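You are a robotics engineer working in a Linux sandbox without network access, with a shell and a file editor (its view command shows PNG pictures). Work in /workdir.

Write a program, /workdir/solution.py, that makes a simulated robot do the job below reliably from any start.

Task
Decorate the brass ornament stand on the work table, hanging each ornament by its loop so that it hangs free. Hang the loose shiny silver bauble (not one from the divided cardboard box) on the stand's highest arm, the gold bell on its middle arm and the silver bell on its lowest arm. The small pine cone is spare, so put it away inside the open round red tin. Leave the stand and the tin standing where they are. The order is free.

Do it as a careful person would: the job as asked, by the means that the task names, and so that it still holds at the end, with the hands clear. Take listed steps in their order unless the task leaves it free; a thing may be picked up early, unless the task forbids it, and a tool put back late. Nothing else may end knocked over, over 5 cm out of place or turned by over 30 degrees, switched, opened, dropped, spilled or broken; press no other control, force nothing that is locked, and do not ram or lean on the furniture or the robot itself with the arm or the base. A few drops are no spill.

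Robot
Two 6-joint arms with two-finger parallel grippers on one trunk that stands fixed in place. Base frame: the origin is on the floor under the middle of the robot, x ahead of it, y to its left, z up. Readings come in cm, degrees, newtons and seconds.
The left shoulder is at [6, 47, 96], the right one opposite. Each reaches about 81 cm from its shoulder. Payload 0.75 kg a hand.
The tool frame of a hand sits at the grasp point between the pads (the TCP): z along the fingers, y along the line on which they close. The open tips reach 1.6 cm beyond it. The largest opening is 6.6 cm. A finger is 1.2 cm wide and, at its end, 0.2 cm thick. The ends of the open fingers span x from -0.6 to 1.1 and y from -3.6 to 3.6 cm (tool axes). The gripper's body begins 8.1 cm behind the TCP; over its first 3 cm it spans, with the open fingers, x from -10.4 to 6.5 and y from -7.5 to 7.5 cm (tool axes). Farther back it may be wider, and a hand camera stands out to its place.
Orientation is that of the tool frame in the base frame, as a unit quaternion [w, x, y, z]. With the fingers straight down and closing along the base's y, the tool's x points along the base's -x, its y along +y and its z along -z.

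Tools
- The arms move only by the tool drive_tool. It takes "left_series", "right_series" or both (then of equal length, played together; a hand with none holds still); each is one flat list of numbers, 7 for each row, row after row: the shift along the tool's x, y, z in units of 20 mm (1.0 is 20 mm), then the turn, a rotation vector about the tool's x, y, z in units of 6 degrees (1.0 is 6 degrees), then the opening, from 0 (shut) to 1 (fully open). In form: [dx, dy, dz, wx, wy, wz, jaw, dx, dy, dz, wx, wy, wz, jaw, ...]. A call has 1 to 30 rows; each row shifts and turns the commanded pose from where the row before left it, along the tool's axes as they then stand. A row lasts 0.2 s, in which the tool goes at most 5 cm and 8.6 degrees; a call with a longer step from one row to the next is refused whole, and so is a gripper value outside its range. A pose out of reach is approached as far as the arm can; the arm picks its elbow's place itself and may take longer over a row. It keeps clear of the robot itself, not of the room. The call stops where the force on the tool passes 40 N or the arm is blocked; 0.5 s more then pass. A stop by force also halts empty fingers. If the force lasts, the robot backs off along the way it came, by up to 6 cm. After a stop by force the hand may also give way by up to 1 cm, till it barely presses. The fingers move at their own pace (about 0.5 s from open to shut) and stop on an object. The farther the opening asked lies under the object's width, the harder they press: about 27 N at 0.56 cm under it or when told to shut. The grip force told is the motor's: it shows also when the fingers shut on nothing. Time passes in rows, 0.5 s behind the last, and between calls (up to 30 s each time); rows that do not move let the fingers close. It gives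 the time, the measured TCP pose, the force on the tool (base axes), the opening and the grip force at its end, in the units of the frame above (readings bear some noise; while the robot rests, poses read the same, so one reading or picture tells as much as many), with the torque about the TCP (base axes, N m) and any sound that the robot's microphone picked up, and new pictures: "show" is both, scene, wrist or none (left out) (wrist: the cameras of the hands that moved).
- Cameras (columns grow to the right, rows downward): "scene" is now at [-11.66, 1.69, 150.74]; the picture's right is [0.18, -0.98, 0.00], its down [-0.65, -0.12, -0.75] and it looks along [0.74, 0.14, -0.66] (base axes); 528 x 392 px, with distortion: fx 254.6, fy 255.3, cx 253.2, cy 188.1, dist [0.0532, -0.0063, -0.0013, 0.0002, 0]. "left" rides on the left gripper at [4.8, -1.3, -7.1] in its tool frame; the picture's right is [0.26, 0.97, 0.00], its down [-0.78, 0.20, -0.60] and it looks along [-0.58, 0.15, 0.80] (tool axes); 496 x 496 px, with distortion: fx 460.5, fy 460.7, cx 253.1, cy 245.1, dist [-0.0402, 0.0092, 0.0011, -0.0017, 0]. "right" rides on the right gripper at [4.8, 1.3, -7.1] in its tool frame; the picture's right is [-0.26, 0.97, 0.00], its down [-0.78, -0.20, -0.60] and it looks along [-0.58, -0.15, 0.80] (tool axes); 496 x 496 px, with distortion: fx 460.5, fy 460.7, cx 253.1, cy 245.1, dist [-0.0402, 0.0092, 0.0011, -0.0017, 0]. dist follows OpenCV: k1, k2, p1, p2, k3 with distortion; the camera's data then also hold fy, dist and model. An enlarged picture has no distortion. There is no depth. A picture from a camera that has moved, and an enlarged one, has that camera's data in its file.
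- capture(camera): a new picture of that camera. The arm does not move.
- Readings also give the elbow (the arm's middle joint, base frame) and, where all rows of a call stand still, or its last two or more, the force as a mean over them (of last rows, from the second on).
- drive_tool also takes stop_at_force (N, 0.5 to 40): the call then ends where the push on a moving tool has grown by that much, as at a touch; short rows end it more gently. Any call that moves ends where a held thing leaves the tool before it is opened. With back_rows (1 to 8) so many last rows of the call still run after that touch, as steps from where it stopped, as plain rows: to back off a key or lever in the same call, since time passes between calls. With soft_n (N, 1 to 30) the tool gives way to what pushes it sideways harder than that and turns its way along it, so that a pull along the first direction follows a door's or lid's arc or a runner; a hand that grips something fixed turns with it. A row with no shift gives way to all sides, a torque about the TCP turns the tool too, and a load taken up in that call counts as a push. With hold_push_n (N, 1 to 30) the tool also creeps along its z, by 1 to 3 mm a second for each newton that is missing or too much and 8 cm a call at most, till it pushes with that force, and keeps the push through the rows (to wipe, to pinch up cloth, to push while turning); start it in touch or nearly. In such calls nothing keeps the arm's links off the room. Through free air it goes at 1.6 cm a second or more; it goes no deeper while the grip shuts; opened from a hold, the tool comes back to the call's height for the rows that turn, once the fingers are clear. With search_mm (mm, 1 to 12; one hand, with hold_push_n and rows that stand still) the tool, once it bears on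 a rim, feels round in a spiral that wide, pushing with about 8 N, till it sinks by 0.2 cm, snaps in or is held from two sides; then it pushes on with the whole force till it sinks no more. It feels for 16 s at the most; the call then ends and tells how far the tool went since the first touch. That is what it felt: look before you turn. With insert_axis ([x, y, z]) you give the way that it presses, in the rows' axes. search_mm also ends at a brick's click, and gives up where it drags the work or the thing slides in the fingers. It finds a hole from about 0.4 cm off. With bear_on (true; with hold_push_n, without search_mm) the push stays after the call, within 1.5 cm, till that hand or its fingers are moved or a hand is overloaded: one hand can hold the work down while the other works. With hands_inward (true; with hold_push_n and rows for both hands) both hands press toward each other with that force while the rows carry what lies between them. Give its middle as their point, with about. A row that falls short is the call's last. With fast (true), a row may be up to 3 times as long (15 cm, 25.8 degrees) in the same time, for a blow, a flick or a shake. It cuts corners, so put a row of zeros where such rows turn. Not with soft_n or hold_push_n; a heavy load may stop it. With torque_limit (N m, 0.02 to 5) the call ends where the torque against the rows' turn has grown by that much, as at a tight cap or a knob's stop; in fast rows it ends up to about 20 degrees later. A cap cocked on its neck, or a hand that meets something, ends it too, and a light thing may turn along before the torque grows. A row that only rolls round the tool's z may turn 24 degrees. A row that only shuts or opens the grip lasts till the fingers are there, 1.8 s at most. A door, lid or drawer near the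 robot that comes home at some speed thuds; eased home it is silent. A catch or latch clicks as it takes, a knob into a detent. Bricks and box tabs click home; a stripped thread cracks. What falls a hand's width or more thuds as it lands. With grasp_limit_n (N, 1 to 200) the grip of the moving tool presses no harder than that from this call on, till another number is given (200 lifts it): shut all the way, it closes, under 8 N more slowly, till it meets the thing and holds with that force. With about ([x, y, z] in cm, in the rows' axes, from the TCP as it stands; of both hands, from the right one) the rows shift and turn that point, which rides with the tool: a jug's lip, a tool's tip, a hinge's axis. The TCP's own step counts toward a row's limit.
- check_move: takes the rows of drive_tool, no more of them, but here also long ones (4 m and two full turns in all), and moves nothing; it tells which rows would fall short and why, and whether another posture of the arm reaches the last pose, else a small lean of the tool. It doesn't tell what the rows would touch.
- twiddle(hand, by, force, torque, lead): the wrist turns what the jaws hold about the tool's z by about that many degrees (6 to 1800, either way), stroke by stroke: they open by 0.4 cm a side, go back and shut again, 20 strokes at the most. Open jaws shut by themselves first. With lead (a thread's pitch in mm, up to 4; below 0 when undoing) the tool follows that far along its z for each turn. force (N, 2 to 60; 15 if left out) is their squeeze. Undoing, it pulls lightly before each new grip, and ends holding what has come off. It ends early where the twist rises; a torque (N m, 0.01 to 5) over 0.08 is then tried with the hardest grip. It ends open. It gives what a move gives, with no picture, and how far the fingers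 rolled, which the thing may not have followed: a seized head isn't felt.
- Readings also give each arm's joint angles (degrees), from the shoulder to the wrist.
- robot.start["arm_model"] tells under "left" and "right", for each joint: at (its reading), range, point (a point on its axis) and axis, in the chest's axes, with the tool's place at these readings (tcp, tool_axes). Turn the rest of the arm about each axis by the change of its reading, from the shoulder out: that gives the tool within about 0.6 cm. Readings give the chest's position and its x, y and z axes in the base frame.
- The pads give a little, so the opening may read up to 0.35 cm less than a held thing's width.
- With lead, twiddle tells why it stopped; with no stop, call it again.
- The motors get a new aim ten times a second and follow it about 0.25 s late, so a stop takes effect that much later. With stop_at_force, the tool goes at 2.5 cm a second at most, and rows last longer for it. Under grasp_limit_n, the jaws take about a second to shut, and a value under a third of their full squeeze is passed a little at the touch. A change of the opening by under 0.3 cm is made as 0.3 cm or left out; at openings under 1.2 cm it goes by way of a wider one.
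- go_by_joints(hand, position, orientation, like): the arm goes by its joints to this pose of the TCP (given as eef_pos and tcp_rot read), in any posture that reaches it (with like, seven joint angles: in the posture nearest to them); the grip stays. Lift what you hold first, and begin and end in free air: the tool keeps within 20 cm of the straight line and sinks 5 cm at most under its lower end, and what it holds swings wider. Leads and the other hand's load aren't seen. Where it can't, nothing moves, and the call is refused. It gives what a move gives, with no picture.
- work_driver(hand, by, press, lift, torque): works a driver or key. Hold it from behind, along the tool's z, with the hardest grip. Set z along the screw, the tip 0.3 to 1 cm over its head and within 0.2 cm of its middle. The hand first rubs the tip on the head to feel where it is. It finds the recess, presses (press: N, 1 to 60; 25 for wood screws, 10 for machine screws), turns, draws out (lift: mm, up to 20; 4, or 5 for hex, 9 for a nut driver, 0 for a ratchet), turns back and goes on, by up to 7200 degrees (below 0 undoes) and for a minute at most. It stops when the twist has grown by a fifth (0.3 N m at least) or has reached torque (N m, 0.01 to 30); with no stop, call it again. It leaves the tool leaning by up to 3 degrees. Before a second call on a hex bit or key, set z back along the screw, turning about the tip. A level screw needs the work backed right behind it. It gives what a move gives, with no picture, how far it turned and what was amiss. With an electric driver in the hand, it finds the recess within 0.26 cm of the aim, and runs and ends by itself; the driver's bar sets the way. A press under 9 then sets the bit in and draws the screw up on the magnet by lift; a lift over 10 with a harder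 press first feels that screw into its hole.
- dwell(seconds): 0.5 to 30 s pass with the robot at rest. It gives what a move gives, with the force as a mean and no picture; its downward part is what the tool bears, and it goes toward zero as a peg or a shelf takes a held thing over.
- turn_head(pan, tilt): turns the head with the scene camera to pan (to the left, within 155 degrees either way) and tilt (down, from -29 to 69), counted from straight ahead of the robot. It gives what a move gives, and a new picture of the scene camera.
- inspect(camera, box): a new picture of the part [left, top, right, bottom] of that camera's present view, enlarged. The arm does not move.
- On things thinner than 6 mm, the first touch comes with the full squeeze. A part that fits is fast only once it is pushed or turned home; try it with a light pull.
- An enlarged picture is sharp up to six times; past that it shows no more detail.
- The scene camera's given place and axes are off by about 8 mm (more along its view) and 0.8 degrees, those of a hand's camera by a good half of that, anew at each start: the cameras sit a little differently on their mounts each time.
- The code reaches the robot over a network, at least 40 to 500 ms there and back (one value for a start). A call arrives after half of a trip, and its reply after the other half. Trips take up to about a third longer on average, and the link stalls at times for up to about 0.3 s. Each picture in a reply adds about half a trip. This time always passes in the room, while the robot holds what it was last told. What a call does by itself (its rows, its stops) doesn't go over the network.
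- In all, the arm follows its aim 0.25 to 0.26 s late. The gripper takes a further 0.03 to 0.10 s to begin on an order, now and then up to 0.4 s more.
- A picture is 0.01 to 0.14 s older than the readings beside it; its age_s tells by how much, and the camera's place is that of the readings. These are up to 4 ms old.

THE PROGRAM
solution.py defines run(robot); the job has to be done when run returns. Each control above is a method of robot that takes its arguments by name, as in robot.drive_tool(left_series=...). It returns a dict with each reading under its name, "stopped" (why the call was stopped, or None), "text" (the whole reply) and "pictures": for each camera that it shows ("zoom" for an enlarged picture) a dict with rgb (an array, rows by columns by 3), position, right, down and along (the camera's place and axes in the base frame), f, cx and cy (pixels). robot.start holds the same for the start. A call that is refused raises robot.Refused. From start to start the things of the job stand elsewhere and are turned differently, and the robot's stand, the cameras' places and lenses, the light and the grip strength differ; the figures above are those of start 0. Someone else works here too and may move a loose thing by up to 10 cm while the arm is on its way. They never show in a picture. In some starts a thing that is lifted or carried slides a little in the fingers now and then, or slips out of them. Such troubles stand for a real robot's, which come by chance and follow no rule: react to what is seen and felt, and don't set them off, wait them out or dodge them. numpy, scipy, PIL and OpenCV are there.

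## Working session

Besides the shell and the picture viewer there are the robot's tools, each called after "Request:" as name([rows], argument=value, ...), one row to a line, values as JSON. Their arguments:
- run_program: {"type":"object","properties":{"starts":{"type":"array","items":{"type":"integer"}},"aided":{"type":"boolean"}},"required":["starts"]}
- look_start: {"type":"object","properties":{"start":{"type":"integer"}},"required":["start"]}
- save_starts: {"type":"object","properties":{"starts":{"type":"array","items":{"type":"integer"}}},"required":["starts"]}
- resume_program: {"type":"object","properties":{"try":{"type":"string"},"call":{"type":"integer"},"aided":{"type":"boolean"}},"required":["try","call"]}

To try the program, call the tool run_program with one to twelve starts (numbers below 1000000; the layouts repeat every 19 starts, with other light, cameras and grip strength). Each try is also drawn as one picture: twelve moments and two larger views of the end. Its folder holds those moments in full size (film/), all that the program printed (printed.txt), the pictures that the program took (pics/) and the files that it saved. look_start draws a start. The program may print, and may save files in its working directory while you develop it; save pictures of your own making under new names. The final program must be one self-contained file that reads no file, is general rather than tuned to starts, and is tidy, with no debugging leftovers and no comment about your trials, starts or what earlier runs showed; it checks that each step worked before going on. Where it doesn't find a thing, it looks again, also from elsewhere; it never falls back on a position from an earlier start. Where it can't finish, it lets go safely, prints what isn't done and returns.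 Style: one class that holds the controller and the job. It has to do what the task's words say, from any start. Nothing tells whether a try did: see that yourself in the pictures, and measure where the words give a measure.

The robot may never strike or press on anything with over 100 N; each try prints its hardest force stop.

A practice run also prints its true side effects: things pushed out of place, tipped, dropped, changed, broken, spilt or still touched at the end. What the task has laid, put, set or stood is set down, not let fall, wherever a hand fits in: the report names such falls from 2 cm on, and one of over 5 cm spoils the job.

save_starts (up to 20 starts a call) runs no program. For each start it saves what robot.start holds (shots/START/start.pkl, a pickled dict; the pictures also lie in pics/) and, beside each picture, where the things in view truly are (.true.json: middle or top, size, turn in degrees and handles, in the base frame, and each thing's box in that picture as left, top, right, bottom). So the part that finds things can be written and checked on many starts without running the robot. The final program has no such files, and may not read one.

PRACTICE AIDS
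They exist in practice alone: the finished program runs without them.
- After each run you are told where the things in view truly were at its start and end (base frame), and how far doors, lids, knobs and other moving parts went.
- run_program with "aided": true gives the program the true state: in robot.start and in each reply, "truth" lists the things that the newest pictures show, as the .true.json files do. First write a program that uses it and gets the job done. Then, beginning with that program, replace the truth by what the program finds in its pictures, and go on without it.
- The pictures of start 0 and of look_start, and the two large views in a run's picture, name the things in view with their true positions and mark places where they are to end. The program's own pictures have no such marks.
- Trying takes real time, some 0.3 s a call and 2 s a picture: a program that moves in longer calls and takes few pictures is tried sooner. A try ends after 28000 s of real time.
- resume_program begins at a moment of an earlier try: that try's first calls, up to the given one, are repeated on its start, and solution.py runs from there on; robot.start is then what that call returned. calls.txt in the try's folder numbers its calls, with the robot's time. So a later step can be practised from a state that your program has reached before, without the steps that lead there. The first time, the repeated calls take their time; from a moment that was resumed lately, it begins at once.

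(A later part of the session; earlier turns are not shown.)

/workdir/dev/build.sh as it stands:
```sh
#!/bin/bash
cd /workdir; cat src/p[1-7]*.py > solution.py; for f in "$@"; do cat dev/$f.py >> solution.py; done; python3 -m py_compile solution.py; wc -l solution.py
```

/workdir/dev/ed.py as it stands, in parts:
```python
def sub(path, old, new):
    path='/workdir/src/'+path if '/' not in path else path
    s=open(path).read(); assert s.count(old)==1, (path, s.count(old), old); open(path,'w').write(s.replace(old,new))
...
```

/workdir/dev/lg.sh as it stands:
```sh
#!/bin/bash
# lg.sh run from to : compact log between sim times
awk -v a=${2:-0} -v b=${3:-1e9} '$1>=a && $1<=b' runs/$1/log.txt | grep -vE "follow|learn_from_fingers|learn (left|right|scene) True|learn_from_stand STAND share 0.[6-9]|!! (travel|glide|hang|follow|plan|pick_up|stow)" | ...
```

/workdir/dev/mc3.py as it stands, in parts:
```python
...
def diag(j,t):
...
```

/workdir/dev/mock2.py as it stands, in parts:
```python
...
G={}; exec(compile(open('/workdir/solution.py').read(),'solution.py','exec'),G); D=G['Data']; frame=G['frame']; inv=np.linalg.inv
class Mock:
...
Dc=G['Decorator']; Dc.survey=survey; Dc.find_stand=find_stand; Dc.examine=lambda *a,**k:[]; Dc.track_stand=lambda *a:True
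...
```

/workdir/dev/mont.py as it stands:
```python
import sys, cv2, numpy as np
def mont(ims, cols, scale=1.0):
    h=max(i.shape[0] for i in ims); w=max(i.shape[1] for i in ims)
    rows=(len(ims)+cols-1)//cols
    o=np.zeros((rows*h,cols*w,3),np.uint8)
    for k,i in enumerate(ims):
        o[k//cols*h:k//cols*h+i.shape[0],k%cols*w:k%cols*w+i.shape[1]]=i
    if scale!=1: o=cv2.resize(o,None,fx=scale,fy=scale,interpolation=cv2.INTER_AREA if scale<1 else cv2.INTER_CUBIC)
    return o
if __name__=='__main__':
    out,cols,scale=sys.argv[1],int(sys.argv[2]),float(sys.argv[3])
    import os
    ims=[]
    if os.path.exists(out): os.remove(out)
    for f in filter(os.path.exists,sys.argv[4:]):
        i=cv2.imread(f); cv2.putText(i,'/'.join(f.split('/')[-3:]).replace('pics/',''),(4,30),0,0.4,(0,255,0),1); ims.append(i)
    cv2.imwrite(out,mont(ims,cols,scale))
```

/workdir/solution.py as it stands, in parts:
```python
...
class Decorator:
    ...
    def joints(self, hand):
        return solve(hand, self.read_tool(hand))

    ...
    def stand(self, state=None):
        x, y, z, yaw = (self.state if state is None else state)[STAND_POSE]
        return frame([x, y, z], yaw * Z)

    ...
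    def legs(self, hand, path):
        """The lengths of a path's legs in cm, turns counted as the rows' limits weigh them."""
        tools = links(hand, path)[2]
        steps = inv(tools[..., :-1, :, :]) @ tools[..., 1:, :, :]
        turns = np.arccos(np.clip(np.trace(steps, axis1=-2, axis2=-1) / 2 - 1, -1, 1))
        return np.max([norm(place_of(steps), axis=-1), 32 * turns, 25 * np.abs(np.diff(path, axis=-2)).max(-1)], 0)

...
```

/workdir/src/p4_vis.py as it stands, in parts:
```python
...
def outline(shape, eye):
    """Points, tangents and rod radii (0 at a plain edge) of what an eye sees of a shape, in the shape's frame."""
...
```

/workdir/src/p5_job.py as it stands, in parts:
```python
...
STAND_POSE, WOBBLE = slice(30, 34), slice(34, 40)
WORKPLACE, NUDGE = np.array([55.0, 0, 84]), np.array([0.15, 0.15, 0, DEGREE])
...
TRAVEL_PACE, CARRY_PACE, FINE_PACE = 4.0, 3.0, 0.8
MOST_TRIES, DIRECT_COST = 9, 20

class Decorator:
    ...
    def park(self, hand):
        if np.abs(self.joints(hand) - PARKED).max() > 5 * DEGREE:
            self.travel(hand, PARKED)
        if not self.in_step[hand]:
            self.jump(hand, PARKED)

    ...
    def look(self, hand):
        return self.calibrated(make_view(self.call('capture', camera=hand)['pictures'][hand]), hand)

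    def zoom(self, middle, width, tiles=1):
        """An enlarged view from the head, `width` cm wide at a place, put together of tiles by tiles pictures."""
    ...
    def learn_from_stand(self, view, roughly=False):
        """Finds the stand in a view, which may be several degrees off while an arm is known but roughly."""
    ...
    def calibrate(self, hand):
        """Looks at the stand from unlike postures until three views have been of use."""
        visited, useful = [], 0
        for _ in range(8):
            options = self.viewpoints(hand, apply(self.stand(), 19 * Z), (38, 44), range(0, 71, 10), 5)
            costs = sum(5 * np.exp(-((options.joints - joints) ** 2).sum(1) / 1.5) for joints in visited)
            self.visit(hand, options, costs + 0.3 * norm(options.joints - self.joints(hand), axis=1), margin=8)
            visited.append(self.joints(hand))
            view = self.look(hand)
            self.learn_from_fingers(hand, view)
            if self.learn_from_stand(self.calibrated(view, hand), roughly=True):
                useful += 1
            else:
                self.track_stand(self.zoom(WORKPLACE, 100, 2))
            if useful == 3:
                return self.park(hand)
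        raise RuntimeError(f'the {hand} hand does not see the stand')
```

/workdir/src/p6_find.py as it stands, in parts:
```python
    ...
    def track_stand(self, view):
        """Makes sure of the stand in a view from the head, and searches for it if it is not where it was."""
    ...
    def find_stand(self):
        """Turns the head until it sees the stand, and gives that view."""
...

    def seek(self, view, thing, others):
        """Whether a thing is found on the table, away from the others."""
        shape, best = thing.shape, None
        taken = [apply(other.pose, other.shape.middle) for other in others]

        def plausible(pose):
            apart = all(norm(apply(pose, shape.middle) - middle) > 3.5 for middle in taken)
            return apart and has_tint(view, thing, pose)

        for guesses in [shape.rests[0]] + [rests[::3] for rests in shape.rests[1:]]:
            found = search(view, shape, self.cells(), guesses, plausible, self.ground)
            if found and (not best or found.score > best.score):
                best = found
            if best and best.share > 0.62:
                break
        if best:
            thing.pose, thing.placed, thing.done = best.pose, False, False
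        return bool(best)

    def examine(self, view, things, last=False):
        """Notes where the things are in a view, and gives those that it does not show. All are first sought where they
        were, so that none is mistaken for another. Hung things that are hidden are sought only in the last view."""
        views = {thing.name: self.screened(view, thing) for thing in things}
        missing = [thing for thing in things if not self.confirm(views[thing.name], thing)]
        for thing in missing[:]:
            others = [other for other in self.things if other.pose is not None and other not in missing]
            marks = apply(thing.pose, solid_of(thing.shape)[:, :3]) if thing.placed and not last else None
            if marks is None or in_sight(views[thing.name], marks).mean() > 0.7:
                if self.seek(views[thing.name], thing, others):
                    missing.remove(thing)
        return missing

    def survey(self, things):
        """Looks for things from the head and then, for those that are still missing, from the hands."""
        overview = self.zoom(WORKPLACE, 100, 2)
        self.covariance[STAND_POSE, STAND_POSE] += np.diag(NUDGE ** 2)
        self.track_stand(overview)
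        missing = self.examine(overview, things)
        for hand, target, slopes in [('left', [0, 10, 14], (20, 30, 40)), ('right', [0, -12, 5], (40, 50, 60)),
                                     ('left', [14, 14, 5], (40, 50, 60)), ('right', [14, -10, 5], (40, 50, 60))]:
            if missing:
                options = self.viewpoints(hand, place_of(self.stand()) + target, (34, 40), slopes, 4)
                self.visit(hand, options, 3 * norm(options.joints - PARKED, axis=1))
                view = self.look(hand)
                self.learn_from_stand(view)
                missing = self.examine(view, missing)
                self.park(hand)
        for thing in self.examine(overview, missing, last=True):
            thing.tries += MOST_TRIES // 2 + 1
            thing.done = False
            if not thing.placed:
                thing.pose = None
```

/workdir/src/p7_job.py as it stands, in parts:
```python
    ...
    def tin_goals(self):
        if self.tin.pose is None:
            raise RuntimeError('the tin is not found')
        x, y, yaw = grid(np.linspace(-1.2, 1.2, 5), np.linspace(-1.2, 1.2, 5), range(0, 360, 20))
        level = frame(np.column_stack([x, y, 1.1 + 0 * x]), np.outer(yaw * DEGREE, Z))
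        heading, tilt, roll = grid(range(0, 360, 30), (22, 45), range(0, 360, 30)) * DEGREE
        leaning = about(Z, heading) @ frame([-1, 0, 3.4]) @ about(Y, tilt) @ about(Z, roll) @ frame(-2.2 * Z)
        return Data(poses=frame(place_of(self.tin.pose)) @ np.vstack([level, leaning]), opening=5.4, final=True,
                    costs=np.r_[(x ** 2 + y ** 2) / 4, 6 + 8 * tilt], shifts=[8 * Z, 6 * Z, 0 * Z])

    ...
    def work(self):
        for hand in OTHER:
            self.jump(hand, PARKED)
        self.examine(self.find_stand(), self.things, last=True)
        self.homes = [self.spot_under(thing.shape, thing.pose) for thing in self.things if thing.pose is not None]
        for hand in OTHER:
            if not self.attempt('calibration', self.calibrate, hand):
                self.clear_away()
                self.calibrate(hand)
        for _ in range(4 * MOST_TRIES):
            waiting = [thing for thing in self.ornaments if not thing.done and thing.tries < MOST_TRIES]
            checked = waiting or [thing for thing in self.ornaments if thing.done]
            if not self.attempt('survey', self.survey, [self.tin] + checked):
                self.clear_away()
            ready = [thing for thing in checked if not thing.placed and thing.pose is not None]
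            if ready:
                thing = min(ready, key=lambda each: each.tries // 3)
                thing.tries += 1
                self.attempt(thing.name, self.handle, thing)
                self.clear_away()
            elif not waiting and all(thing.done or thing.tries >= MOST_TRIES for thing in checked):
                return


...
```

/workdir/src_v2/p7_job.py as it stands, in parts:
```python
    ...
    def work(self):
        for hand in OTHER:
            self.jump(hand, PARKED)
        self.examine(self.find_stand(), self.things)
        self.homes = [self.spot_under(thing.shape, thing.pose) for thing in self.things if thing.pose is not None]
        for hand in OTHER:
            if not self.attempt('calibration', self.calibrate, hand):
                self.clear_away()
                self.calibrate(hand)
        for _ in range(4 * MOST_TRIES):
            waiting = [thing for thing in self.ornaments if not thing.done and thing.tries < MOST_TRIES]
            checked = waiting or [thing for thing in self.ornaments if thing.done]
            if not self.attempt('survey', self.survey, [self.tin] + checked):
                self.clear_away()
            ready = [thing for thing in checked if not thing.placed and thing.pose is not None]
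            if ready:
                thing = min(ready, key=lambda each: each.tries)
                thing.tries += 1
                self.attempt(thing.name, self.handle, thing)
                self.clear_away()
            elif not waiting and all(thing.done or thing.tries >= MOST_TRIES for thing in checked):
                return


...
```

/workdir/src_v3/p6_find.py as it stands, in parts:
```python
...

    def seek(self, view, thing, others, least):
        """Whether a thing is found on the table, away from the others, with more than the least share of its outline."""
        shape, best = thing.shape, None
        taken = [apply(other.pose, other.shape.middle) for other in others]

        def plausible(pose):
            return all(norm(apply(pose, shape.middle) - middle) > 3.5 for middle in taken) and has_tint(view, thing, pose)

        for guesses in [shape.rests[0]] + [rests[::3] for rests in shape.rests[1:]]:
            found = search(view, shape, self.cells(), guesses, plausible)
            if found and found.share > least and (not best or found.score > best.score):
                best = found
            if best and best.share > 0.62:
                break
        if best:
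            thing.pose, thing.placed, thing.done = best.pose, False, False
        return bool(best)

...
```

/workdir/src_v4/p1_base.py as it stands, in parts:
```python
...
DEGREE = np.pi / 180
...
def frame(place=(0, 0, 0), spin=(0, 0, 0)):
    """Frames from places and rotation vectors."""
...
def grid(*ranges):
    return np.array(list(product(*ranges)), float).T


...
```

```bash
cd /workdir; cat dev/mc.py; cat dev/mock3.py; cat dev/mc3.py | head -60
```

```text
# planner Monte Carlo: python3 dev/mc.py mode count seed
import sys,pickle,json,time,glob,numpy as np
exec(''.join(open(f).read() for f in sorted(glob.glob('/workdir/src/p[1-7]*.py'))))
src=open('/workdir/dev/lib.py').read(); exec(src[src.index('NAMES='):])
np.set_printoptions(linewidth=200,suppress=True,precision=1)
LAY=json.load(open('/workdir/dev/layouts.json'))
start=pickle.load(open('/workdir/shots/0/start.pkl','rb'))
def make(n):
    j=Decorator(Data(start=start)); T=true_poses(LAY[str(n)]); S=T['stand']; j.state[STAND_POSE]=[*S[:3,3],spin_of(S)[2]]
    for t in j.things: t.pose=T[t.name]
    j.homes=[j.spot_under(t.shape,t.pose) for t in j.things]
    for h in OTHER:
        P=links(h,PARKED)[2]; j.reading[h+'_eef_pos']=place_of(P); j.reading[h+'_tcp_rot']=np.roll(Rotation.from_matrix(P[:3,:3]).as_quat(),1)
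    return j
def put(j,t):
    t.pose=j.stand()@ARMS[t.arm]@frame([HANG_AT,0,-HANG_DEPTH],np.pi/2*Z)@frame(-t.shape.loop*Z) if t.arm else j.tin.pose
    t.placed=t.done=True
def case(mode,seed):
    R=np.random.default_rng(seed); n=seed%19; j=make(n); k=(seed//19)%4; t=j.ornaments[k]
    for o in j.ornaments[:k]: put(j,o)
    if mode=='plain': return j,t,n
    if mode in ('last','droplast'):
        for o in j.ornaments[k+1:]: put(j,o)
        if mode=='last': return j,t,n
    home=j.spot_under(t.shape,t.pose); pole=place_of(j.stand())
    goal=np.r_[(apply(j.stand()@ARMS[t.arm],13*X) if t.arm else place_of(j.tin.pose))[:2],home[2]]
    for _ in range(500):
        a=R.uniform(0,2*np.pi); d=np.array([np.cos(a),np.sin(a),0])
        if mode=='moved':
            P=frame(d*R.uniform(4,10))@t.pose
        else:
            s=home+(goal-home)*R.uniform(0,1)+d*R.uniform(0,7); rests=t.shape.rests[R.integers(2) if t.shape.ball else 1]
            P=resting_at(t.shape,about(Z,R.uniform(0,7))@rests[R.integers(len(rests))][None],s)[0]
        c=carried(P,solid_of(t.shape)); O=j.clutter(t); m=apply(P,t.shape.middle)-pole
        if m@[-.707,.707,0]<11 and m@[-.707,-.707,0]<25 and (norm(c[:,None,:3]-O[:,:3],axis=-1)-c[:,3:]-O[:,3]).min()>(1 if mode=='moved' else -.3) and norm(apply(P,t.shape.middle)[:2]-place_of(j.tin.pose)[:2])>7: break
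    t.pose=P; return j,t,n
def solve_case(j,t):
    steps=''
    for step in range(3):
        p=j.plan(t,OTHER)
        if not p: return steps+'X',None
        final=p.goals.final
        steps+='%s%.0f '%(p.hand[0],p.cost)
        if final: return steps,p
        t.pose=frame(-0.3*Z)@p.goal
    return steps+'X',None
if __name__=='__main__':
    mode=sys.argv[1]; a,b=int(sys.argv[2]),int(sys.argv[3]); res={}; t0=time.time()
    for seed in range(a,b):
        j,t,n=case(mode,seed); P=t.pose; c=time.time(); s,p=solve_case(j,t)
        res.setdefault(t.name,[]).append(s)
        if 'X' in s: print(seed,t.name,s,apply(P,t.shape.middle),'rel',apply(P,t.shape.middle)[:2]-place_of(j.stand())[:2],'axis',P[:3,2],'%.0fs'%(time.time()-c),flush=True)
    for k,v in res.items(): print(k,'|'.join(x.strip() for x in v))
    print('cpu',round(time.time()-t0))
import sys; args=sys.argv[1:]; __name__='x'
exec(open('/workdir/dev/mock2.py').read())
f0=Dc.follow; out={}
def follow(self,hand,path,pace,*a):
    t=self.held[hand]
    if t and pace==G['CARRY_PACE']:
        P=G['links'](hand,np.vstack([self.joints(hand),path]))[2][:,:3,3]; m=P-self.stand()[:3,3]; e=m@[-.707,.707,0]
        L=self.legs(hand,np.vstack([self.joints(hand),path]))
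        out.setdefault(t.name,[]).append('e%.0f/%.0f h%.0f L%.0f'%(e.max(),max(e[0],e[-1]),m[:,2].max()-max(m[0,2],m[-1,2]),L.sum()))
    return f0(self,hand,path,pace,*a)
Dc.follow=follow
t=time.time()
for n in args:
    G['run'](Mock(int(n)))
for k,v in out.items(): print(k,' | '.join(v))
print(round(time.time()-t))
import sys; sys.argv=['x']; __name__='x'
exec(open('/workdir/dev/mc.py').read())
def case_from(run,who,name,layout,which=-1):
    rec=[r for r in pickle.load(open(f'/workdir/runs/{run}/rec.pkl','rb')) if r['kind']=='locate']
    r=[r for r in rec if r['who']==who][which]; j=make(layout); S=r['stand']; j.state[STAND_POSE]=[*S[:3,3],spin_of(S)[2]]
    j.tin.pose=[q for q in rec if q['shape']==['TIN'] and q['n']<r['n']][-1]['pose']
    t=[t for t in j.things if t.name==name][0]
    for o in j.ornaments:
        if o is not t: put(j,o)
    t.pose=r['pose']; return j,t
def diag(j,t):
    print(t.name,place_of(t.pose),t.pose[:3,2],t.pose[:3,1],'table',j.table())
    loop=carried(t.pose, solid_loop(t.shape)-[0,0,0,.5])
    for kind in t.shape.grasps:
        for h in OTHER:
            tools=t.pose@kind.poses; st=[tools@frame(-APPROACH*Z),tools,frame(LIFT*Z)@tools]
            q=np.stack([j.joints_for(h,s) for s in st],1); ok=np.isfinite(strain(q).max(1))&(np.ptp(q,axis=1).max(1)<45*DEGREE)
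            far=balls([0,0,500],1); r0=j.room(h,q[ok,1],kind.opening,far) if ok.any() else np.zeros(0)
            r1=j.room(h,q[ok,1],kind.opening,j.obstacles(h,t)) if ok.any() else r0
            r2=j.room(h,q[ok,1],kind.opening,np.vstack([j.obstacles(h,t),loop])) if ok.any() else r0
            print('  ',kind.opening,h,'ik',ok.sum(),'table',(r0>.3).sum(),'obst',(r1>.3).sum(),'loop',(r2>.3).sum(),'max',r0.max(initial=-9).round(2),r1.max(initial=-9).round(2))
    print(solve_case(j,t)[0])
if 0:
    diag(*case_from('011_start22','go_and_see','silver bell',3))
    diag(*case_from('011_start34','search','pine cone',15))
```

```bash
cd /workdir; python3 dev/mont.py v/m.png 4 1 runs/015_start59/o050_0*.jpg runs/015_start59/o050_1*.jpg runs/015_start59/o053_0*.jpg runs/015_start59/o053_1*.jpg runs/015_start59/o056_0*.jpg runs/015_start59/o056_1*.jpg runs/015_start59/o059_0*.jpg runs/015_start59/o059_1*.jpg; W=200 dev/lg.sh 015_start59 226 282; grep -E "follow left" runs/015_start59/log.txt | awk '$1>255 && $1<322' | sed -E 's/dq.*tcp//' | cut -c1-100
```

```text
226.2 c76 40 confirm TIN 0.79 w0.00 s1.00 n 1 at [56.2 -21.79 76.3] axis [0.01 -0.01 1]
226.2 c76 41 confirm BAUBLE 0.69 w0.51 s1.00 n 1 at [74.97 26.8 79.17] axis [0.66 0.64 -0.39]
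226.2 c76 42 confirm BELL 0.77 w0.75 s1.00 n 1 at [47.82 -1.87 76.19] axis [-0.02 0 1]
226.2 c76 43 confirm CONE 0.76 w0.62 s1.00 n 1 at [43.57 -9.76 76.18] axis [0 -0.01 1]
226.2 c76 44 search BELL 0.67 w0.77 s1.00 n 1 scene spots 101 at [64.47 20.96 76.08] axis [-0.01 -0.01 1] tint [-0.73 0.42 0.11]
226.2 c76 surveyed [('tin', 'err 0.2'), ('gold bell', 'err 0.2'), ('silver bauble', 'err 0.1'), ('silver bell', 'err 0.1'), ('pine cone', 'err 0.2')]
226.2 c76 handle gold bell
226.2 c76 plan gold bell left True cost 8.4 | pick head -70 pitch 38 | goal head -66 pitch 31 tilt 10 yaw 39 q [12 59 61 64 48 -102] [22 43 60 58 44 -70] cpu 0.3
240.6 c78 45 go_and_see BELL 0.68 w0.75 s1.00 n 1 at [64.47 20.87 76.17] axis [-0.01 0.01 1]
240.6 c78 plan gold bell left True cost 8.5 | pick head 24 pitch 38 | goal head -74 pitch 24 tilt 14 yaw 29 q [36 60 59 -64 50 97] [19 49 52 69 53 -92] cpu 0.4
255.0 c80 watch right [-17.44 -16.65 29.56]
255.0 c80 pick_up left gold bell
255.0 c81 46 pick_up BELL 0.72 w0.79 s0.84 n 1 d [-0 0.1 0 0.7 -0.8 0.6]
262.1 c86 47 pick_up BELL 0.71 w0.82 s0.84 n 1 d [0 0 0 -0 -0.2 0.4]
268.6 c88 jaw left 0 -> 3.51 11.7
271.1 c89 hang left gold bell
 257.1 c82     follow left 0.8  [-0.78 -1.77  0.24] w 6.60
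 259.1 c83     follow left 0.8  [-0.36 -0.89 -0.05] w 6.60
 260.7 c84     follow left 0.8  [-0.04 -0.19  0.11] w 6.60
 262.1 c85     follow left 0.8  [-0.12 -0.02 -0.06] w 6.60
 265.2 c87     follow left 0.8  [-0.12  0.01 -0.08] w 6.60
 271.1 c89     follow left 1.5  [ 0.17  0.02 -0.21] w 3.35
 282.3 c92     follow left 3.0  [-0.06  0.19 -0.39] w 3.35
 290.3 c96     follow left 3.0  [ 0.03  0.09 -0.31] w 3.35
 291.9 c97     follow left 0.8  [-0.02 -0.03 -0.21] w 3.35
 300.7 c101     follow left 3.0  [ 0.04 -0.09 -0.04] w 3.35
 310.1 c105     follow left 3.0  [0.02 0.1  0.24] w 3.35
```

View /workdir/v/m.png

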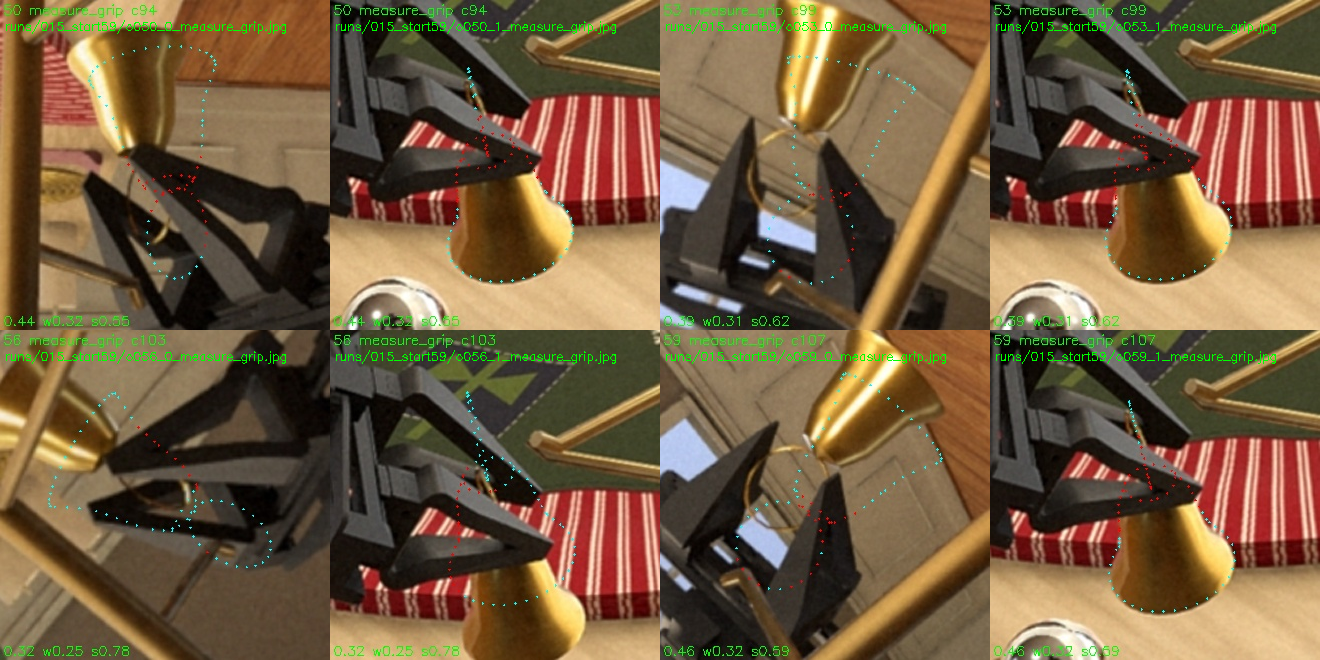

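```bash
cd /workdir; cp -r src src_v5; cat dev/mock2.py; cat dev/ed.py
```

```text
"""kinematic mock with a fake locate, to test logic and planning"""
import sys,pickle,json,time,os,numpy as np,runpy
from scipy.spatial.transform import Rotation as Rot
os.makedirs('/tmp/mock',exist_ok=True); os.chdir('/tmp/mock')
G={}; exec(compile(open('/workdir/solution.py').read(),'solution.py','exec'),G); D=G['Data']; frame=G['frame']; inv=np.linalg.inv
class Mock:
    class Refused(Exception): pass
    def __init__(s,n):
        s.start=pickle.load(open(f'/workdir/shots/{n}/start.pkl','rb')); s.truth=json.load(open(f'/workdir/shots/{n}/pics/000_scene.true.json'))['things']
        L=json.load(open('/workdir/dev/layouts.json'))[str(n)]; s.start['truth']=L
        s.T={h:frame(s.start[h+'_eef_pos'],Rot.from_quat(np.roll(s.start[h+'_tcp_rot'],-1)).as_rotvec()) for h in('left','right')}; s.w=dict(left=6.6,right=6.6); s.n=s.t=s.pics=0
    def reply(s):
        r=dict(s.start); r.pop('truth'); r['pictures']=dict(r['pictures'],zoom=r['pictures']['scene']); s.n+=1; r['clock']=s.t
        for h,T in s.T.items():
            r[h+'_eef_pos']=list(T[:3,3]); r[h+'_tcp_rot']=list(np.roll(Rot.from_matrix(T[:3,:3]).as_quat(),1)); r[h+'_gripper_width']=s.w[h]
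        return r
    def go_by_joints(s,hand,position,orientation,like): s.T[hand]=frame(position,Rot.from_quat(np.roll(orientation,-1)).as_rotvec()); s.t+=3; return s.reply()
    def drive_tool(s,**k):
        for h in s.T:
            if h+'_series' in k:
                a=np.array(k[h+'_series']).reshape(-1,7); assert 1<=len(a)<=30; s.t+=len(a)*.2+.7
                for r in a:
                    assert np.linalg.norm(r[:3])<=2.5 and np.linalg.norm(r[3:6])*6<=8.6 and 0<=r[6]<=1,r
                    s.T[h]=s.T[h]@frame(r[:3]*2,np.radians(r[3:6]*6))
                j=G['_J'][0]; near=min((t for t in j.ornaments if t.pose is not None),key=lambda t:np.linalg.norm(t.pose[:3,3]-s.T[h][:3,3]),default=None)
                if a[-1,6]>0: s.w[h]=a[-1,6]*6.6
                elif not j.held[h]: s.w[h]=np.mean(near.shape.widths)
        return s.reply()
    def inspect(s,**k): s.pics+=1; return s.reply()
    capture=inspect
    def __getattr__(s,n): return lambda **k: s.reply()
def fake(views,shape,guesses,reach,density,dev,expected=None,tries=4):
    pose=guesses[0] if expected is None else expected
    pts=G['apply'](pose,G['outline'](shape,G['apply'](inv(pose),views[0].pose[:3,3]))[0]); seen=G['in_sight'](views[0],pts).mean()
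    G['log']('  seen %.2f'%seen,sys._getframe(1).f_code.co_name,len(views))
    return D(pose=pose,covariance=np.eye(6)*1e-4,shape=shape,share=.8,wire_share=.8,seen=seen if views[0].camera!='scene' else 1,score=.8)
G['locate']=fake
G['locate_resting']=lambda view,shape,spot,*a: fake([view],shape,[min((t.pose for t in G['_J'][0].things if t.pose is not None),key=lambda p:np.linalg.norm(G['apply'](p,shape.middle)[:2]-spot[:2]))],0,0,0)
def find_stand(self):
    T=self.truth; S=T['stand']; self.state[G['STAND_POSE']]=[*S[:3,3],G['spin_of'](S)[2]]; self.stand_found=True
    for t in self.things: t.pose=T[t.name]
    exec(os.environ.get('SETUP',''),G,dict(j=self))
def survey(self,things):
    for t in self.things:
        if t.placed: t.done=True
Dc=G['Decorator']; Dc.survey=survey; Dc.find_stand=find_stand; Dc.examine=lambda *a,**k:[]; Dc.track_stand=lambda *a:True
if __name__=='__main__':
    for n in sys.argv[1:]:
        m=Mock(int(n)); t=time.time(); G['log']('=====',n); G['run'](m); print('mock',n,'calls',m.n,'pics',m.pics,'sim s',round(m.t),'cpu',round(time.time()-t,1),[t.name for t in G['_J'][0].ornaments if not t.done],flush=True)
def sub(path, old, new):
    path='/workdir/src/'+path if '/' not in path else path
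    s=open(path).read(); assert s.count(old)==1, (path, s.count(old), old); open(path,'w').write(s.replace(old,new))
def between(path, a, b, new):
    path='/workdir/src/'+path if '/' not in path else path
    s=open(path).read(); assert s.count(a)==1,(a,s.count(a)); i=s.index(a); j=s.index(b,i) if b else len(s); open(path,'w').write(s[:i]+new+s[j:])
```

```bash
cd /workdir; cat > dev/mock4.py <<'E'
import sys,os; args=sys.argv[1:]; __name__='x'
src=open('/workdir/dev/mock2.py').read().replace("open('/workdir/solution.py').read()","open('/workdir/solution.py').read().replace('0.6 * swing',os.environ.get('SW','0.6')+' * swing')").replace('/tmp/mock','/tmp/mock'+os.environ.get('SW',''))
exec(src)
f0=Dc.follow; out={}; p0=Dc.hang; st={}
def follow(self,hand,path,pace,*a):
    t=self.held[hand]
    if t and pace==G['CARRY_PACE']:
        P=G['links'](hand,np.vstack([self.joints(hand),path]))[2][:,:3,3]; m=P-self.stand()[:3,3]; e=m@[-.707,.707,0]
        L=self.legs(hand,np.vstack([self.joints(hand),path]))
        if L.sum()>12: out.setdefault(t.name,[]).append('e%.0f L%.0f'%(e.max(),L.sum())+st.pop('g',''))
    return f0(self,hand,path,pace,*a)
def hang(self,hand,thing,p,eye):
    st['g']=' t%.0f y%.0f'%(np.degrees(np.arccos(min(1,p.goal[2,2]))),abs(np.degrees(np.arcsin((self.stand()@G['ARMS'][thing.arm])[:3,0]@p.goal[:3,0]))))
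    return p0(self,hand,thing,p,eye)
Dc.follow=follow; Dc.hang=hang
t=time.time()
for n in args:
    G['run'](Mock(int(n)))
for k,v in out.items(): print(k,'|'.join(v))
print(round(time.time()-t))
E
dev/build.sh hooks; export OMP_NUM_THREADS=1; (SW=0.6 timeout 560 python3 dev/mock4.py $(seq 0 18) > /tmp/sw06.txt 2>&1 &); SW=2.0 timeout 560 python3 dev/mock4.py $(seq 0 18) > /tmp/sw20.txt 2>&1; sleep 8; cat /tmp/sw06.txt /tmp/sw20.txt
```

```text
1668 solution.py
gold bell e9 L12 t0 y20|e5 L27 t10 y39|e9 L21 t0 y20|e7 L23 t0 y40|e9 L21 t0 y20|e7 L21 t0 y20|e8 L18 t10 y40|e9 L21 t0 y20|e8 L24 t10 y29|e7 L22 t14 y29|e7 L21 t0 y20|e7 L30 t14 y29|e9 L21 t0 y30|e9 L21 t0 y20
silver bauble e18 L147 t10 y10|e18 L144 t14 y10|e18 L144 t14 y10|e18 L147 t10 y10|e22 L135 t10 y10|e18 L147 t10 y10|e16 L135 t0 y10|e18 L144 t14 y10|e18 L144 t14 y10|e18 L147 t10 y10|e18 L144 t14 y10|e18 L144 t14 y10|e23 L141 t10 y0|e16 L135 t0 y10|e18 L144 t14 y10|e22 L135 t10 y10|e18 L147 t10 y10|e18 L144 t14 y10|e18 L144 t14 y10
pine cone e4 L45 t10 y29|e-1 L28 t0 y20|e1 L18 t0 y30|e2 L22|e1 L42|e4 L24|e4 L25 t0 y30|e3 L27|e0 L20 t0 y10|e3 L42|e-5 L15|e2 L19 t0 y30|e3 L27|e1 L23 t0 y20|e-3 L15 t0 y10|e4 L20 t0 y40|e2 L31 t0 y30|e4 L18 t0 y30|e-1 L13 t0 y10
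silver bell e7 L24 t10 y10|e9 L51 t10 y40|e8 L22 t10 y10|e13 L95 t10 y20|e6 L41 t0 y10|e8 L35 t14 y20|e15 L63 t14 y10
252
```

```bash
sleep 20; cd /tmp; echo 06; cat sw06.txt; echo 20; cat sw20.txt; pgrep -fa mock4; grep -E "plan silver bauble" /tmp/mock2.0/log.txt | head -6 | cut -c1-260;  grep -E "plan silver bauble" /tmp/mock0.6/log.txt | head -6 | cut -c1-260
```

```text
06
gold bell e9 L12 t0 y20|e5 L27 t10 y39|e9 L21 t0 y20|e7 L23 t0 y40|e9 L21 t0 y20|e7 L21 t0 y20|e13 L80 t10 y0|e9 L21 t0 y20|e8 L24 t10 y29|e17 L81 t10 y10|e9 L23 t0 y10|e7 L21 t0 y20|e7 L30 t14 y29|e9 L21 t0 y30|e9 L21 t0 y20
silver bauble e18 L147 t10 y10|e20 L147 t10 y10|e20 L147 t10 y10|e18 L147 t10 y10|e18 L142 t14 y10|e18 L147 t10 y10|e18 L146 t10 y10|e20 L147 t10 y10|e20 L147 t10 y10|e18 L147 t10 y10|e20 L147 t10 y10|e20 L147 t10 y10|e18 L142 t14 y10|e18 L146 t10 y10|e20 L147 t10 y10|e18 L142 t14 y10|e18 L147 t10 y10|e20 L147 t10 y10|e20 L147 t10 y10
pine cone e4 L45 t10 y29|e-1 L28 t0 y20|e1 L18 t0 y20|e2 L22|e1 L42|e4 L20|e4 L25 t14 y29|e3 L27|e0 L20 t0 y10|e3 L21|e-5 L20|e2 L19 t0 y20|e3 L25|e1 L24 t0 y20|e-3 L15 t0 y10|e4 L20 t0 y40|e2 L25 t0 y30|e4 L18 t10 y29|e-1 L13 t0 y10
silver bell e12 L24 t10 y10|e8 L67 t14 y29|e6 L18 t0 y10|e16 L76 t10 y20|e21 L81 t10 y0|e8 L59 t10 y0|e17 L77 t10 y0
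284
20
gold bell e9 L12 t0 y20|e5 L27 t10 y39|e9 L21 t0 y20|e7 L23 t0 y40|e9 L21 t0 y20|e7 L21 t0 y20|e8 L18 t10 y40|e9 L21 t0 y20|e8 L24 t10 y29|e7 L22 t14 y29|e7 L21 t0 y20|e7 L30 t14 y29|e9 L21 t0 y30|e9 L21 t0 y20
silver bauble e18 L147 t10 y10|e18 L144 t14 y10|e18 L144 t14 y10|e18 L147 t10 y10|e22 L135 t10 y10|e18 L147 t10 y10|e16 L135 t0 y10|e18 L144 t14 y10|e18 L144 t14 y10|e18 L147 t10 y10|e18 L144 t14 y10|e18 L144 t14 y10|e23 L141 t10 y0|e16 L135 t0 y10|e18 L144 t14 y10|e22 L135 t10 y10|e18 L147 t10 y10|e18 L144 t14 y10|e18 L144 t14 y10
pine cone e4 L45 t10 y29|e-1 L28 t0 y20|e1 L18 t0 y30|e2 L22|e1 L42|e4 L24|e4 L25 t0 y30|e3 L27|e0 L20 t0 y10|e3 L42|e-5 L15|e2 L19 t0 y30|e3 L27|e1 L23 t0 y20|e-3 L15 t0 y10|e4 L20 t0 y40|e2 L31 t0 y30|e4 L18 t0 y30|e-1 L13 t0 y10
silver bell e7 L24 t10 y10|e9 L51 t10 y40|e8 L22 t10 y10|e13 L95 t10 y20|e6 L41 t0 y10|e8 L35 t14 y20|e15 L63 t14 y10
252
 106.4 c42 plan silver bauble left True cost 13.2 | pick head 5 pitch 48 yz -0.07 xz -0.67 | goal head -72 pitch -41 yz 0.60 xz -0.45 tilt 10 yaw 10 hold [-0.3  0.   0.4] q [ 30.  60.  53. -41.  37.  68.] [ 38.  48.  89. 155.  93. 150.] cpu 0.5
 112.5 c44 plan silver bauble left True cost 13.2 | pick head 5 pitch 48 yz -0.07 xz -0.67 | goal head -72 pitch -41 yz 0.60 xz -0.45 tilt 10 yaw 10 hold [-0.3  0.   0.4] q [ 30.  60.  53. -41.  37.  68.] [ 38.  48.  89. 155.  93. 150.] cpu 0.4
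 112.4 c43 plan silver bauble left True cost 15.2 | pick head -5 pitch 41 yz -0.15 xz -0.74 | goal head -88 pitch -31 yz 0.81 xz -0.29 tilt 14 yaw 10 hold [ 0.3  0.5 -0.4] q [ 19.  62.  51. -32.  22.  52.] [ 19.  53.  73. 127.  93. 159.] cpu 0.3
 118.5 c45 plan silver bauble left True cost 15.2 | pick head -5 pitch 41 yz -0.15 xz -0.74 | goal head -88 pitch -31 yz 0.81 xz -0.29 tilt 14 yaw 10 hold [ 0.3  0.5 -0.4] q [ 19.  62.  51. -32.  22.  52.] [ 19.  53.  73. 127.  93. 159.] cpu 0.3
 122.8 c45 plan silver bauble left True cost 15.2 | pick head -5 pitch 41 yz -0.15 xz -0.74 | goal head -88 pitch -31 yz 0.81 xz -0.29 tilt 14 yaw 10 hold [ 0.3  0.5 -0.4] q [ 19.  62.  51. -32.  22.  52.] [ 19.  53.  73. 127.  93. 159.] cpu 0.3
 128.9 c47 plan silver bauble left True cost 15.2 | pick head -5 pitch 41 yz -0.15 xz -0.74 | goal head -88 pitch -31 yz 0.81 xz -0.29 tilt 14 yaw 10 hold [ 0.3  0.5 -0.4] q [ 19.  62.  51. -32.  22.  52.] [ 19.  53.  73. 127.  93. 159.] cpu 0.3
 106.4 c42 plan silver bauble left True cost 8.6 | pick head 5 pitch 48 yz -0.07 xz -0.67 | goal head -72 pitch -41 yz 0.60 xz -0.45 tilt 10 yaw 10 hold [-0.3  0.   0.4] q [ 30.  60.  53. -41.  37.  68.] [ 38.  48.  89. 155.  93. 150.] cpu 0.4
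 112.5 c44 plan silver bauble left True cost 8.6 | pick head 5 pitch 48 yz -0.07 xz -0.67 | goal head -72 pitch -41 yz 0.60 xz -0.45 tilt 10 yaw 10 hold [-0.3  0.   0.4] q [ 30.  60.  53. -41.  37.  68.] [ 38.  48.  89. 155.  93. 150.] cpu 0.3
 112.4 c43 plan silver bauble left True cost 11.6 | pick head -5 pitch 41 yz -0.02 xz -0.75 | goal head -83 pitch -37 yz 0.75 xz -0.26 tilt 10 yaw 10 hold [ 0.3  0.5 -0.5] q [ 20.  62.  51. -32.  22.  42.] [ 22.  53.  77. 136.  95. 151.] cpu 0.3
 118.5 c45 plan silver bauble left True cost 11.6 | pick head -5 pitch 41 yz -0.02 xz -0.75 | goal head -83 pitch -37 yz 0.75 xz -0.26 tilt 10 yaw 10 hold [ 0.3  0.5 -0.5] q [ 20.  62.  51. -32.  22.  42.] [ 22.  53.  77. 136.  95. 151.] cpu 0.3
 122.8 c45 plan silver bauble left True cost 11.6 | pick head -5 pitch 41 yz -0.02 xz -0.75 | goal head -83 pitch -37 yz 0.75 xz -0.26 tilt 10 yaw 10 hold [ 0.3  0.5 -0.5] q [ 20.  62.  51. -32.  22.  42.] [ 22.  53.  77. 136.  95. 151.] cpu 0.3
 128.9 c47 plan silver bauble left True cost 11.6 | pick head -5 pitch 41 yz -0.02 xz -0.75 | goal head -83 pitch -37 yz 0.75 xz -0.26 tilt 10 yaw 10 hold [ 0.3  0.5 -0.5] q [ 20.  62.  51. -32.  22.  42.] [ 22.  53.  77. 136.  95. 151.] cpu 0.3
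```

```bash
cd /workdir; python3 - <<'E'
import sys; sys.path.insert(0,'dev')
from ed import *
# A
sub('p6_find.py','''    def seek(self, view, thing, others):
        """Whether a thing is found on the table, away from the others."""''','''    def seek(self, view, thing, others, least):
        """Whether a thing is found on the table, away from the others, with at least a share of its outline."""''')
sub('p6_find.py','''            if best and best.share > 0.62:
                break
        if best:
            thing.pose, thing.placed, thing.done = best.pose, False, False
        return bool(best)
''','''            if best and best.share > 0.62:
                break
        if not best or best.share < least:
            return False
        thing.pose, thing.placed, thing.done = best.pose, False, False
        return True
''')
sub('p6_find.py','''        were, so that none is mistaken for another. Hung things that are hidden are sought only in the last view."""''',
'''        were, so that none is mistaken for another. Only as a last resort do doubtful fits count, and are hung things
        sought that the view hides."""''')
sub('p6_find.py','''self.seek(views[thing.name], thing, others):''','''self.seek(views[thing.name], thing, others, 0.5 if last else 0.6):''')
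sub('p6_find.py','''        overview = self.zoom(WORKPLACE, 100, 2)
        self.covariance[STAND_POSE, STAND_POSE] += np.diag(NUDGE ** 2)
        self.track_stand(overview)
        missing = self.examine(overview, things)
''','''        views = [self.zoom(WORKPLACE, 100, 2)]
        self.covariance[STAND_POSE, STAND_POSE] += np.diag(NUDGE ** 2)
        self.track_stand(views[0])
        missing = self.examine(views[0], things)
''')
sub('p6_find.py','''                view = self.look(hand)
                self.learn_from_stand(view)
                missing = self.examine(view, missing)
                self.park(hand)
        for thing in self.examine(overview, missing, last=True):
''','''                views.append(self.look(hand))
                self.learn_from_stand(views[-1])
                missing = self.examine(views[-1], missing)
                self.park(hand)
        for view in reversed(views):
            missing = self.examine(view, missing, last=True)
        for thing in missing:
''')
sub('p7_job.py','self.examine(self.find_stand(), self.things, last=True)','self.examine(self.find_stand(), self.things)')
# B
sub('p7_job.py','''        x, y, yaw = grid(np.linspace(-1.2, 1.2, 5), np.linspace(-1.2, 1.2, 5), range(0, 360, 20))
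        level = frame(np.column_stack([x, y, 1.1 + 0 * x]), np.outer(yaw * DEGREE, Z))
''','''        x, y, z, yaw = grid(np.linspace(-1.2, 1.2, 5), np.linspace(-1.2, 1.2, 5), (1.1, 1.9), range(0, 360, 20))
        level = frame(np.column_stack([x, y, z]), np.outer(yaw * DEGREE, Z))
''')
sub('p7_job.py','costs=np.r_[(x ** 2 + y ** 2) / 4, 6 + 8 * tilt]','costs=np.r_[(x ** 2 + y ** 2) / 4 + 5 * (z - 1.1), 6 + 8 * tilt]')
# D
sub('p7_job.py','0.6 * swing','1.5 * swing')
sub('p5_job.py','MOST_TRIES, DIRECT_COST = 9, 20','MOST_TRIES, DIRECT_COST = 9, 22')
E
cat > /tmp/e1.py <<'E'
import sys,os; a=sys.argv[1:]; sys.argv=['x']+a; 
s=open('/workdir/dev/mc.py').read()
L=os.environ.get('LEAST')
if L: s=s.replace("exec(''.join(open(f).read() for f in sorted(glob.glob('/workdir/src/p[1-7]*.py'))))","exec(''.join(open(f).read() for f in sorted(glob.glob('/workdir/src/p[1-7]*.py'))).replace('kind.opening, spheres, limit=limit','kind.opening, spheres, "+L+", limit=limit'))")
exec(s)
E
export OMP_NUM_THREADS=1; (timeout 560 python3 /tmp/e1.py drop 0 152 > /tmp/e_a.txt 2>&1 &); LEAST=-0.3 timeout 560 python3 /tmp/e1.py drop 0 152 > /tmp/e_b.txt 2>&1; sleep 10; cat /tmp/e_a.txt; echo; cat /tmp/e_b.txt
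```

```text
4 gold bell X [69.6 12.7 77.9] rel [12.3 10.6] axis [-0.6 -0.8 -0.2] 0s
10 gold bell X [71.7 18.2 77.9] rel [10.9 12.6] axis [ 0.1  1.  -0.2] 0s
11 gold bell X [68.5 22.9 77.9] rel [ 7.6 17.2] axis [-0.2 -1.  -0.2] 0s
42 silver bell X [ 45.4 -10.4  77.9] rel [-11.8 -12.6] axis [-0.2  1.  -0.2] 0s
61 pine cone r20 r16 l14 X [ 45.5 -15.9  78. ] rel [-11.8 -18.1] axis [ 1.   0.2 -0.2] 43s
62 pine cone r25 r18 r14 X [ 43.8 -15.6  78. ] rel [-10.  -14.2] axis [ 0.8  0.6 -0.2] 34s
65 pine cone X [ 59.6 -11.3  78. ] rel [ -1.3 -16.9] axis [-0.3 -0.9 -0.2] 0s

4 gold bell X [69.6 12.7 77.9] rel [12.3 10.6] axis [-0.6 -0.8 -0.2] 0s
10 gold bell X [71.7 18.2 77.9] rel [10.9 12.6] axis [ 0.1  1.  -0.2] 0s
11 gold bell X [68.5 22.9 77.9] rel [ 7.6 17.2] axis [-0.2 -1.  -0.2] 0s
122 silver bell X [47.7 -1.6 77.9] rel [-13.2  -7.2] axis [-0.9 -0.3 -0.2] 0s
gold bell l9|l33 l16|l30 l5|l13|X|l17|l15|l29 l17|l29 l14|l30 l6|X|X|l14|l15|l31 l17|l14 l7|l21|l23 l9|l23 l14|l11|l19|l14|l29 l6|l14|l15|l19|l14|l18|l15|l29 l16 l12|l16|l14|l27 l6|l12|l12|l16|l14|l22 l8
silver bauble l10|l10|l13|l9|l10|l6|l10|l6|l9|l6|l11|l5|l20|l8|l13|l9|l8|l9|l8|l7|l15|l8|l9|l8|l10|l11|l8|l9|l7|l6|l14|l9|l7|l7|l10|l7|l7|l10
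silver bell r11|l15|r18|r12|r37 r17|r15|r17|l15|l16|r16|l16|l17|r29 r11|r21|l17|l18|r11|r22|r21|r12|l9|l26 r17|r15|r18|r20|r11|l17|X|l12|r15|l19|r15|r12|r19|r15|r13|l10|l16
pine cone r21|r14 r10|l12 r5|r11 r5|r20 r21|r21 r20|r21|r20|r21|r11 r5|r14 r20|r12 r5|r20 r20|r21|r15 r20|l10 r5|r21|r13 r5|r22|r21|r28 r21|r18 r12 r5|r21|r17 r21|r19|r11 r5|r14 r20|r17 r20|r13 r20|r17 r14 r5|r13 r12 r5|r14 r20|r12 r5|r20|r21|r14 r20|r12 r5|r14 r20
cpu 296
```

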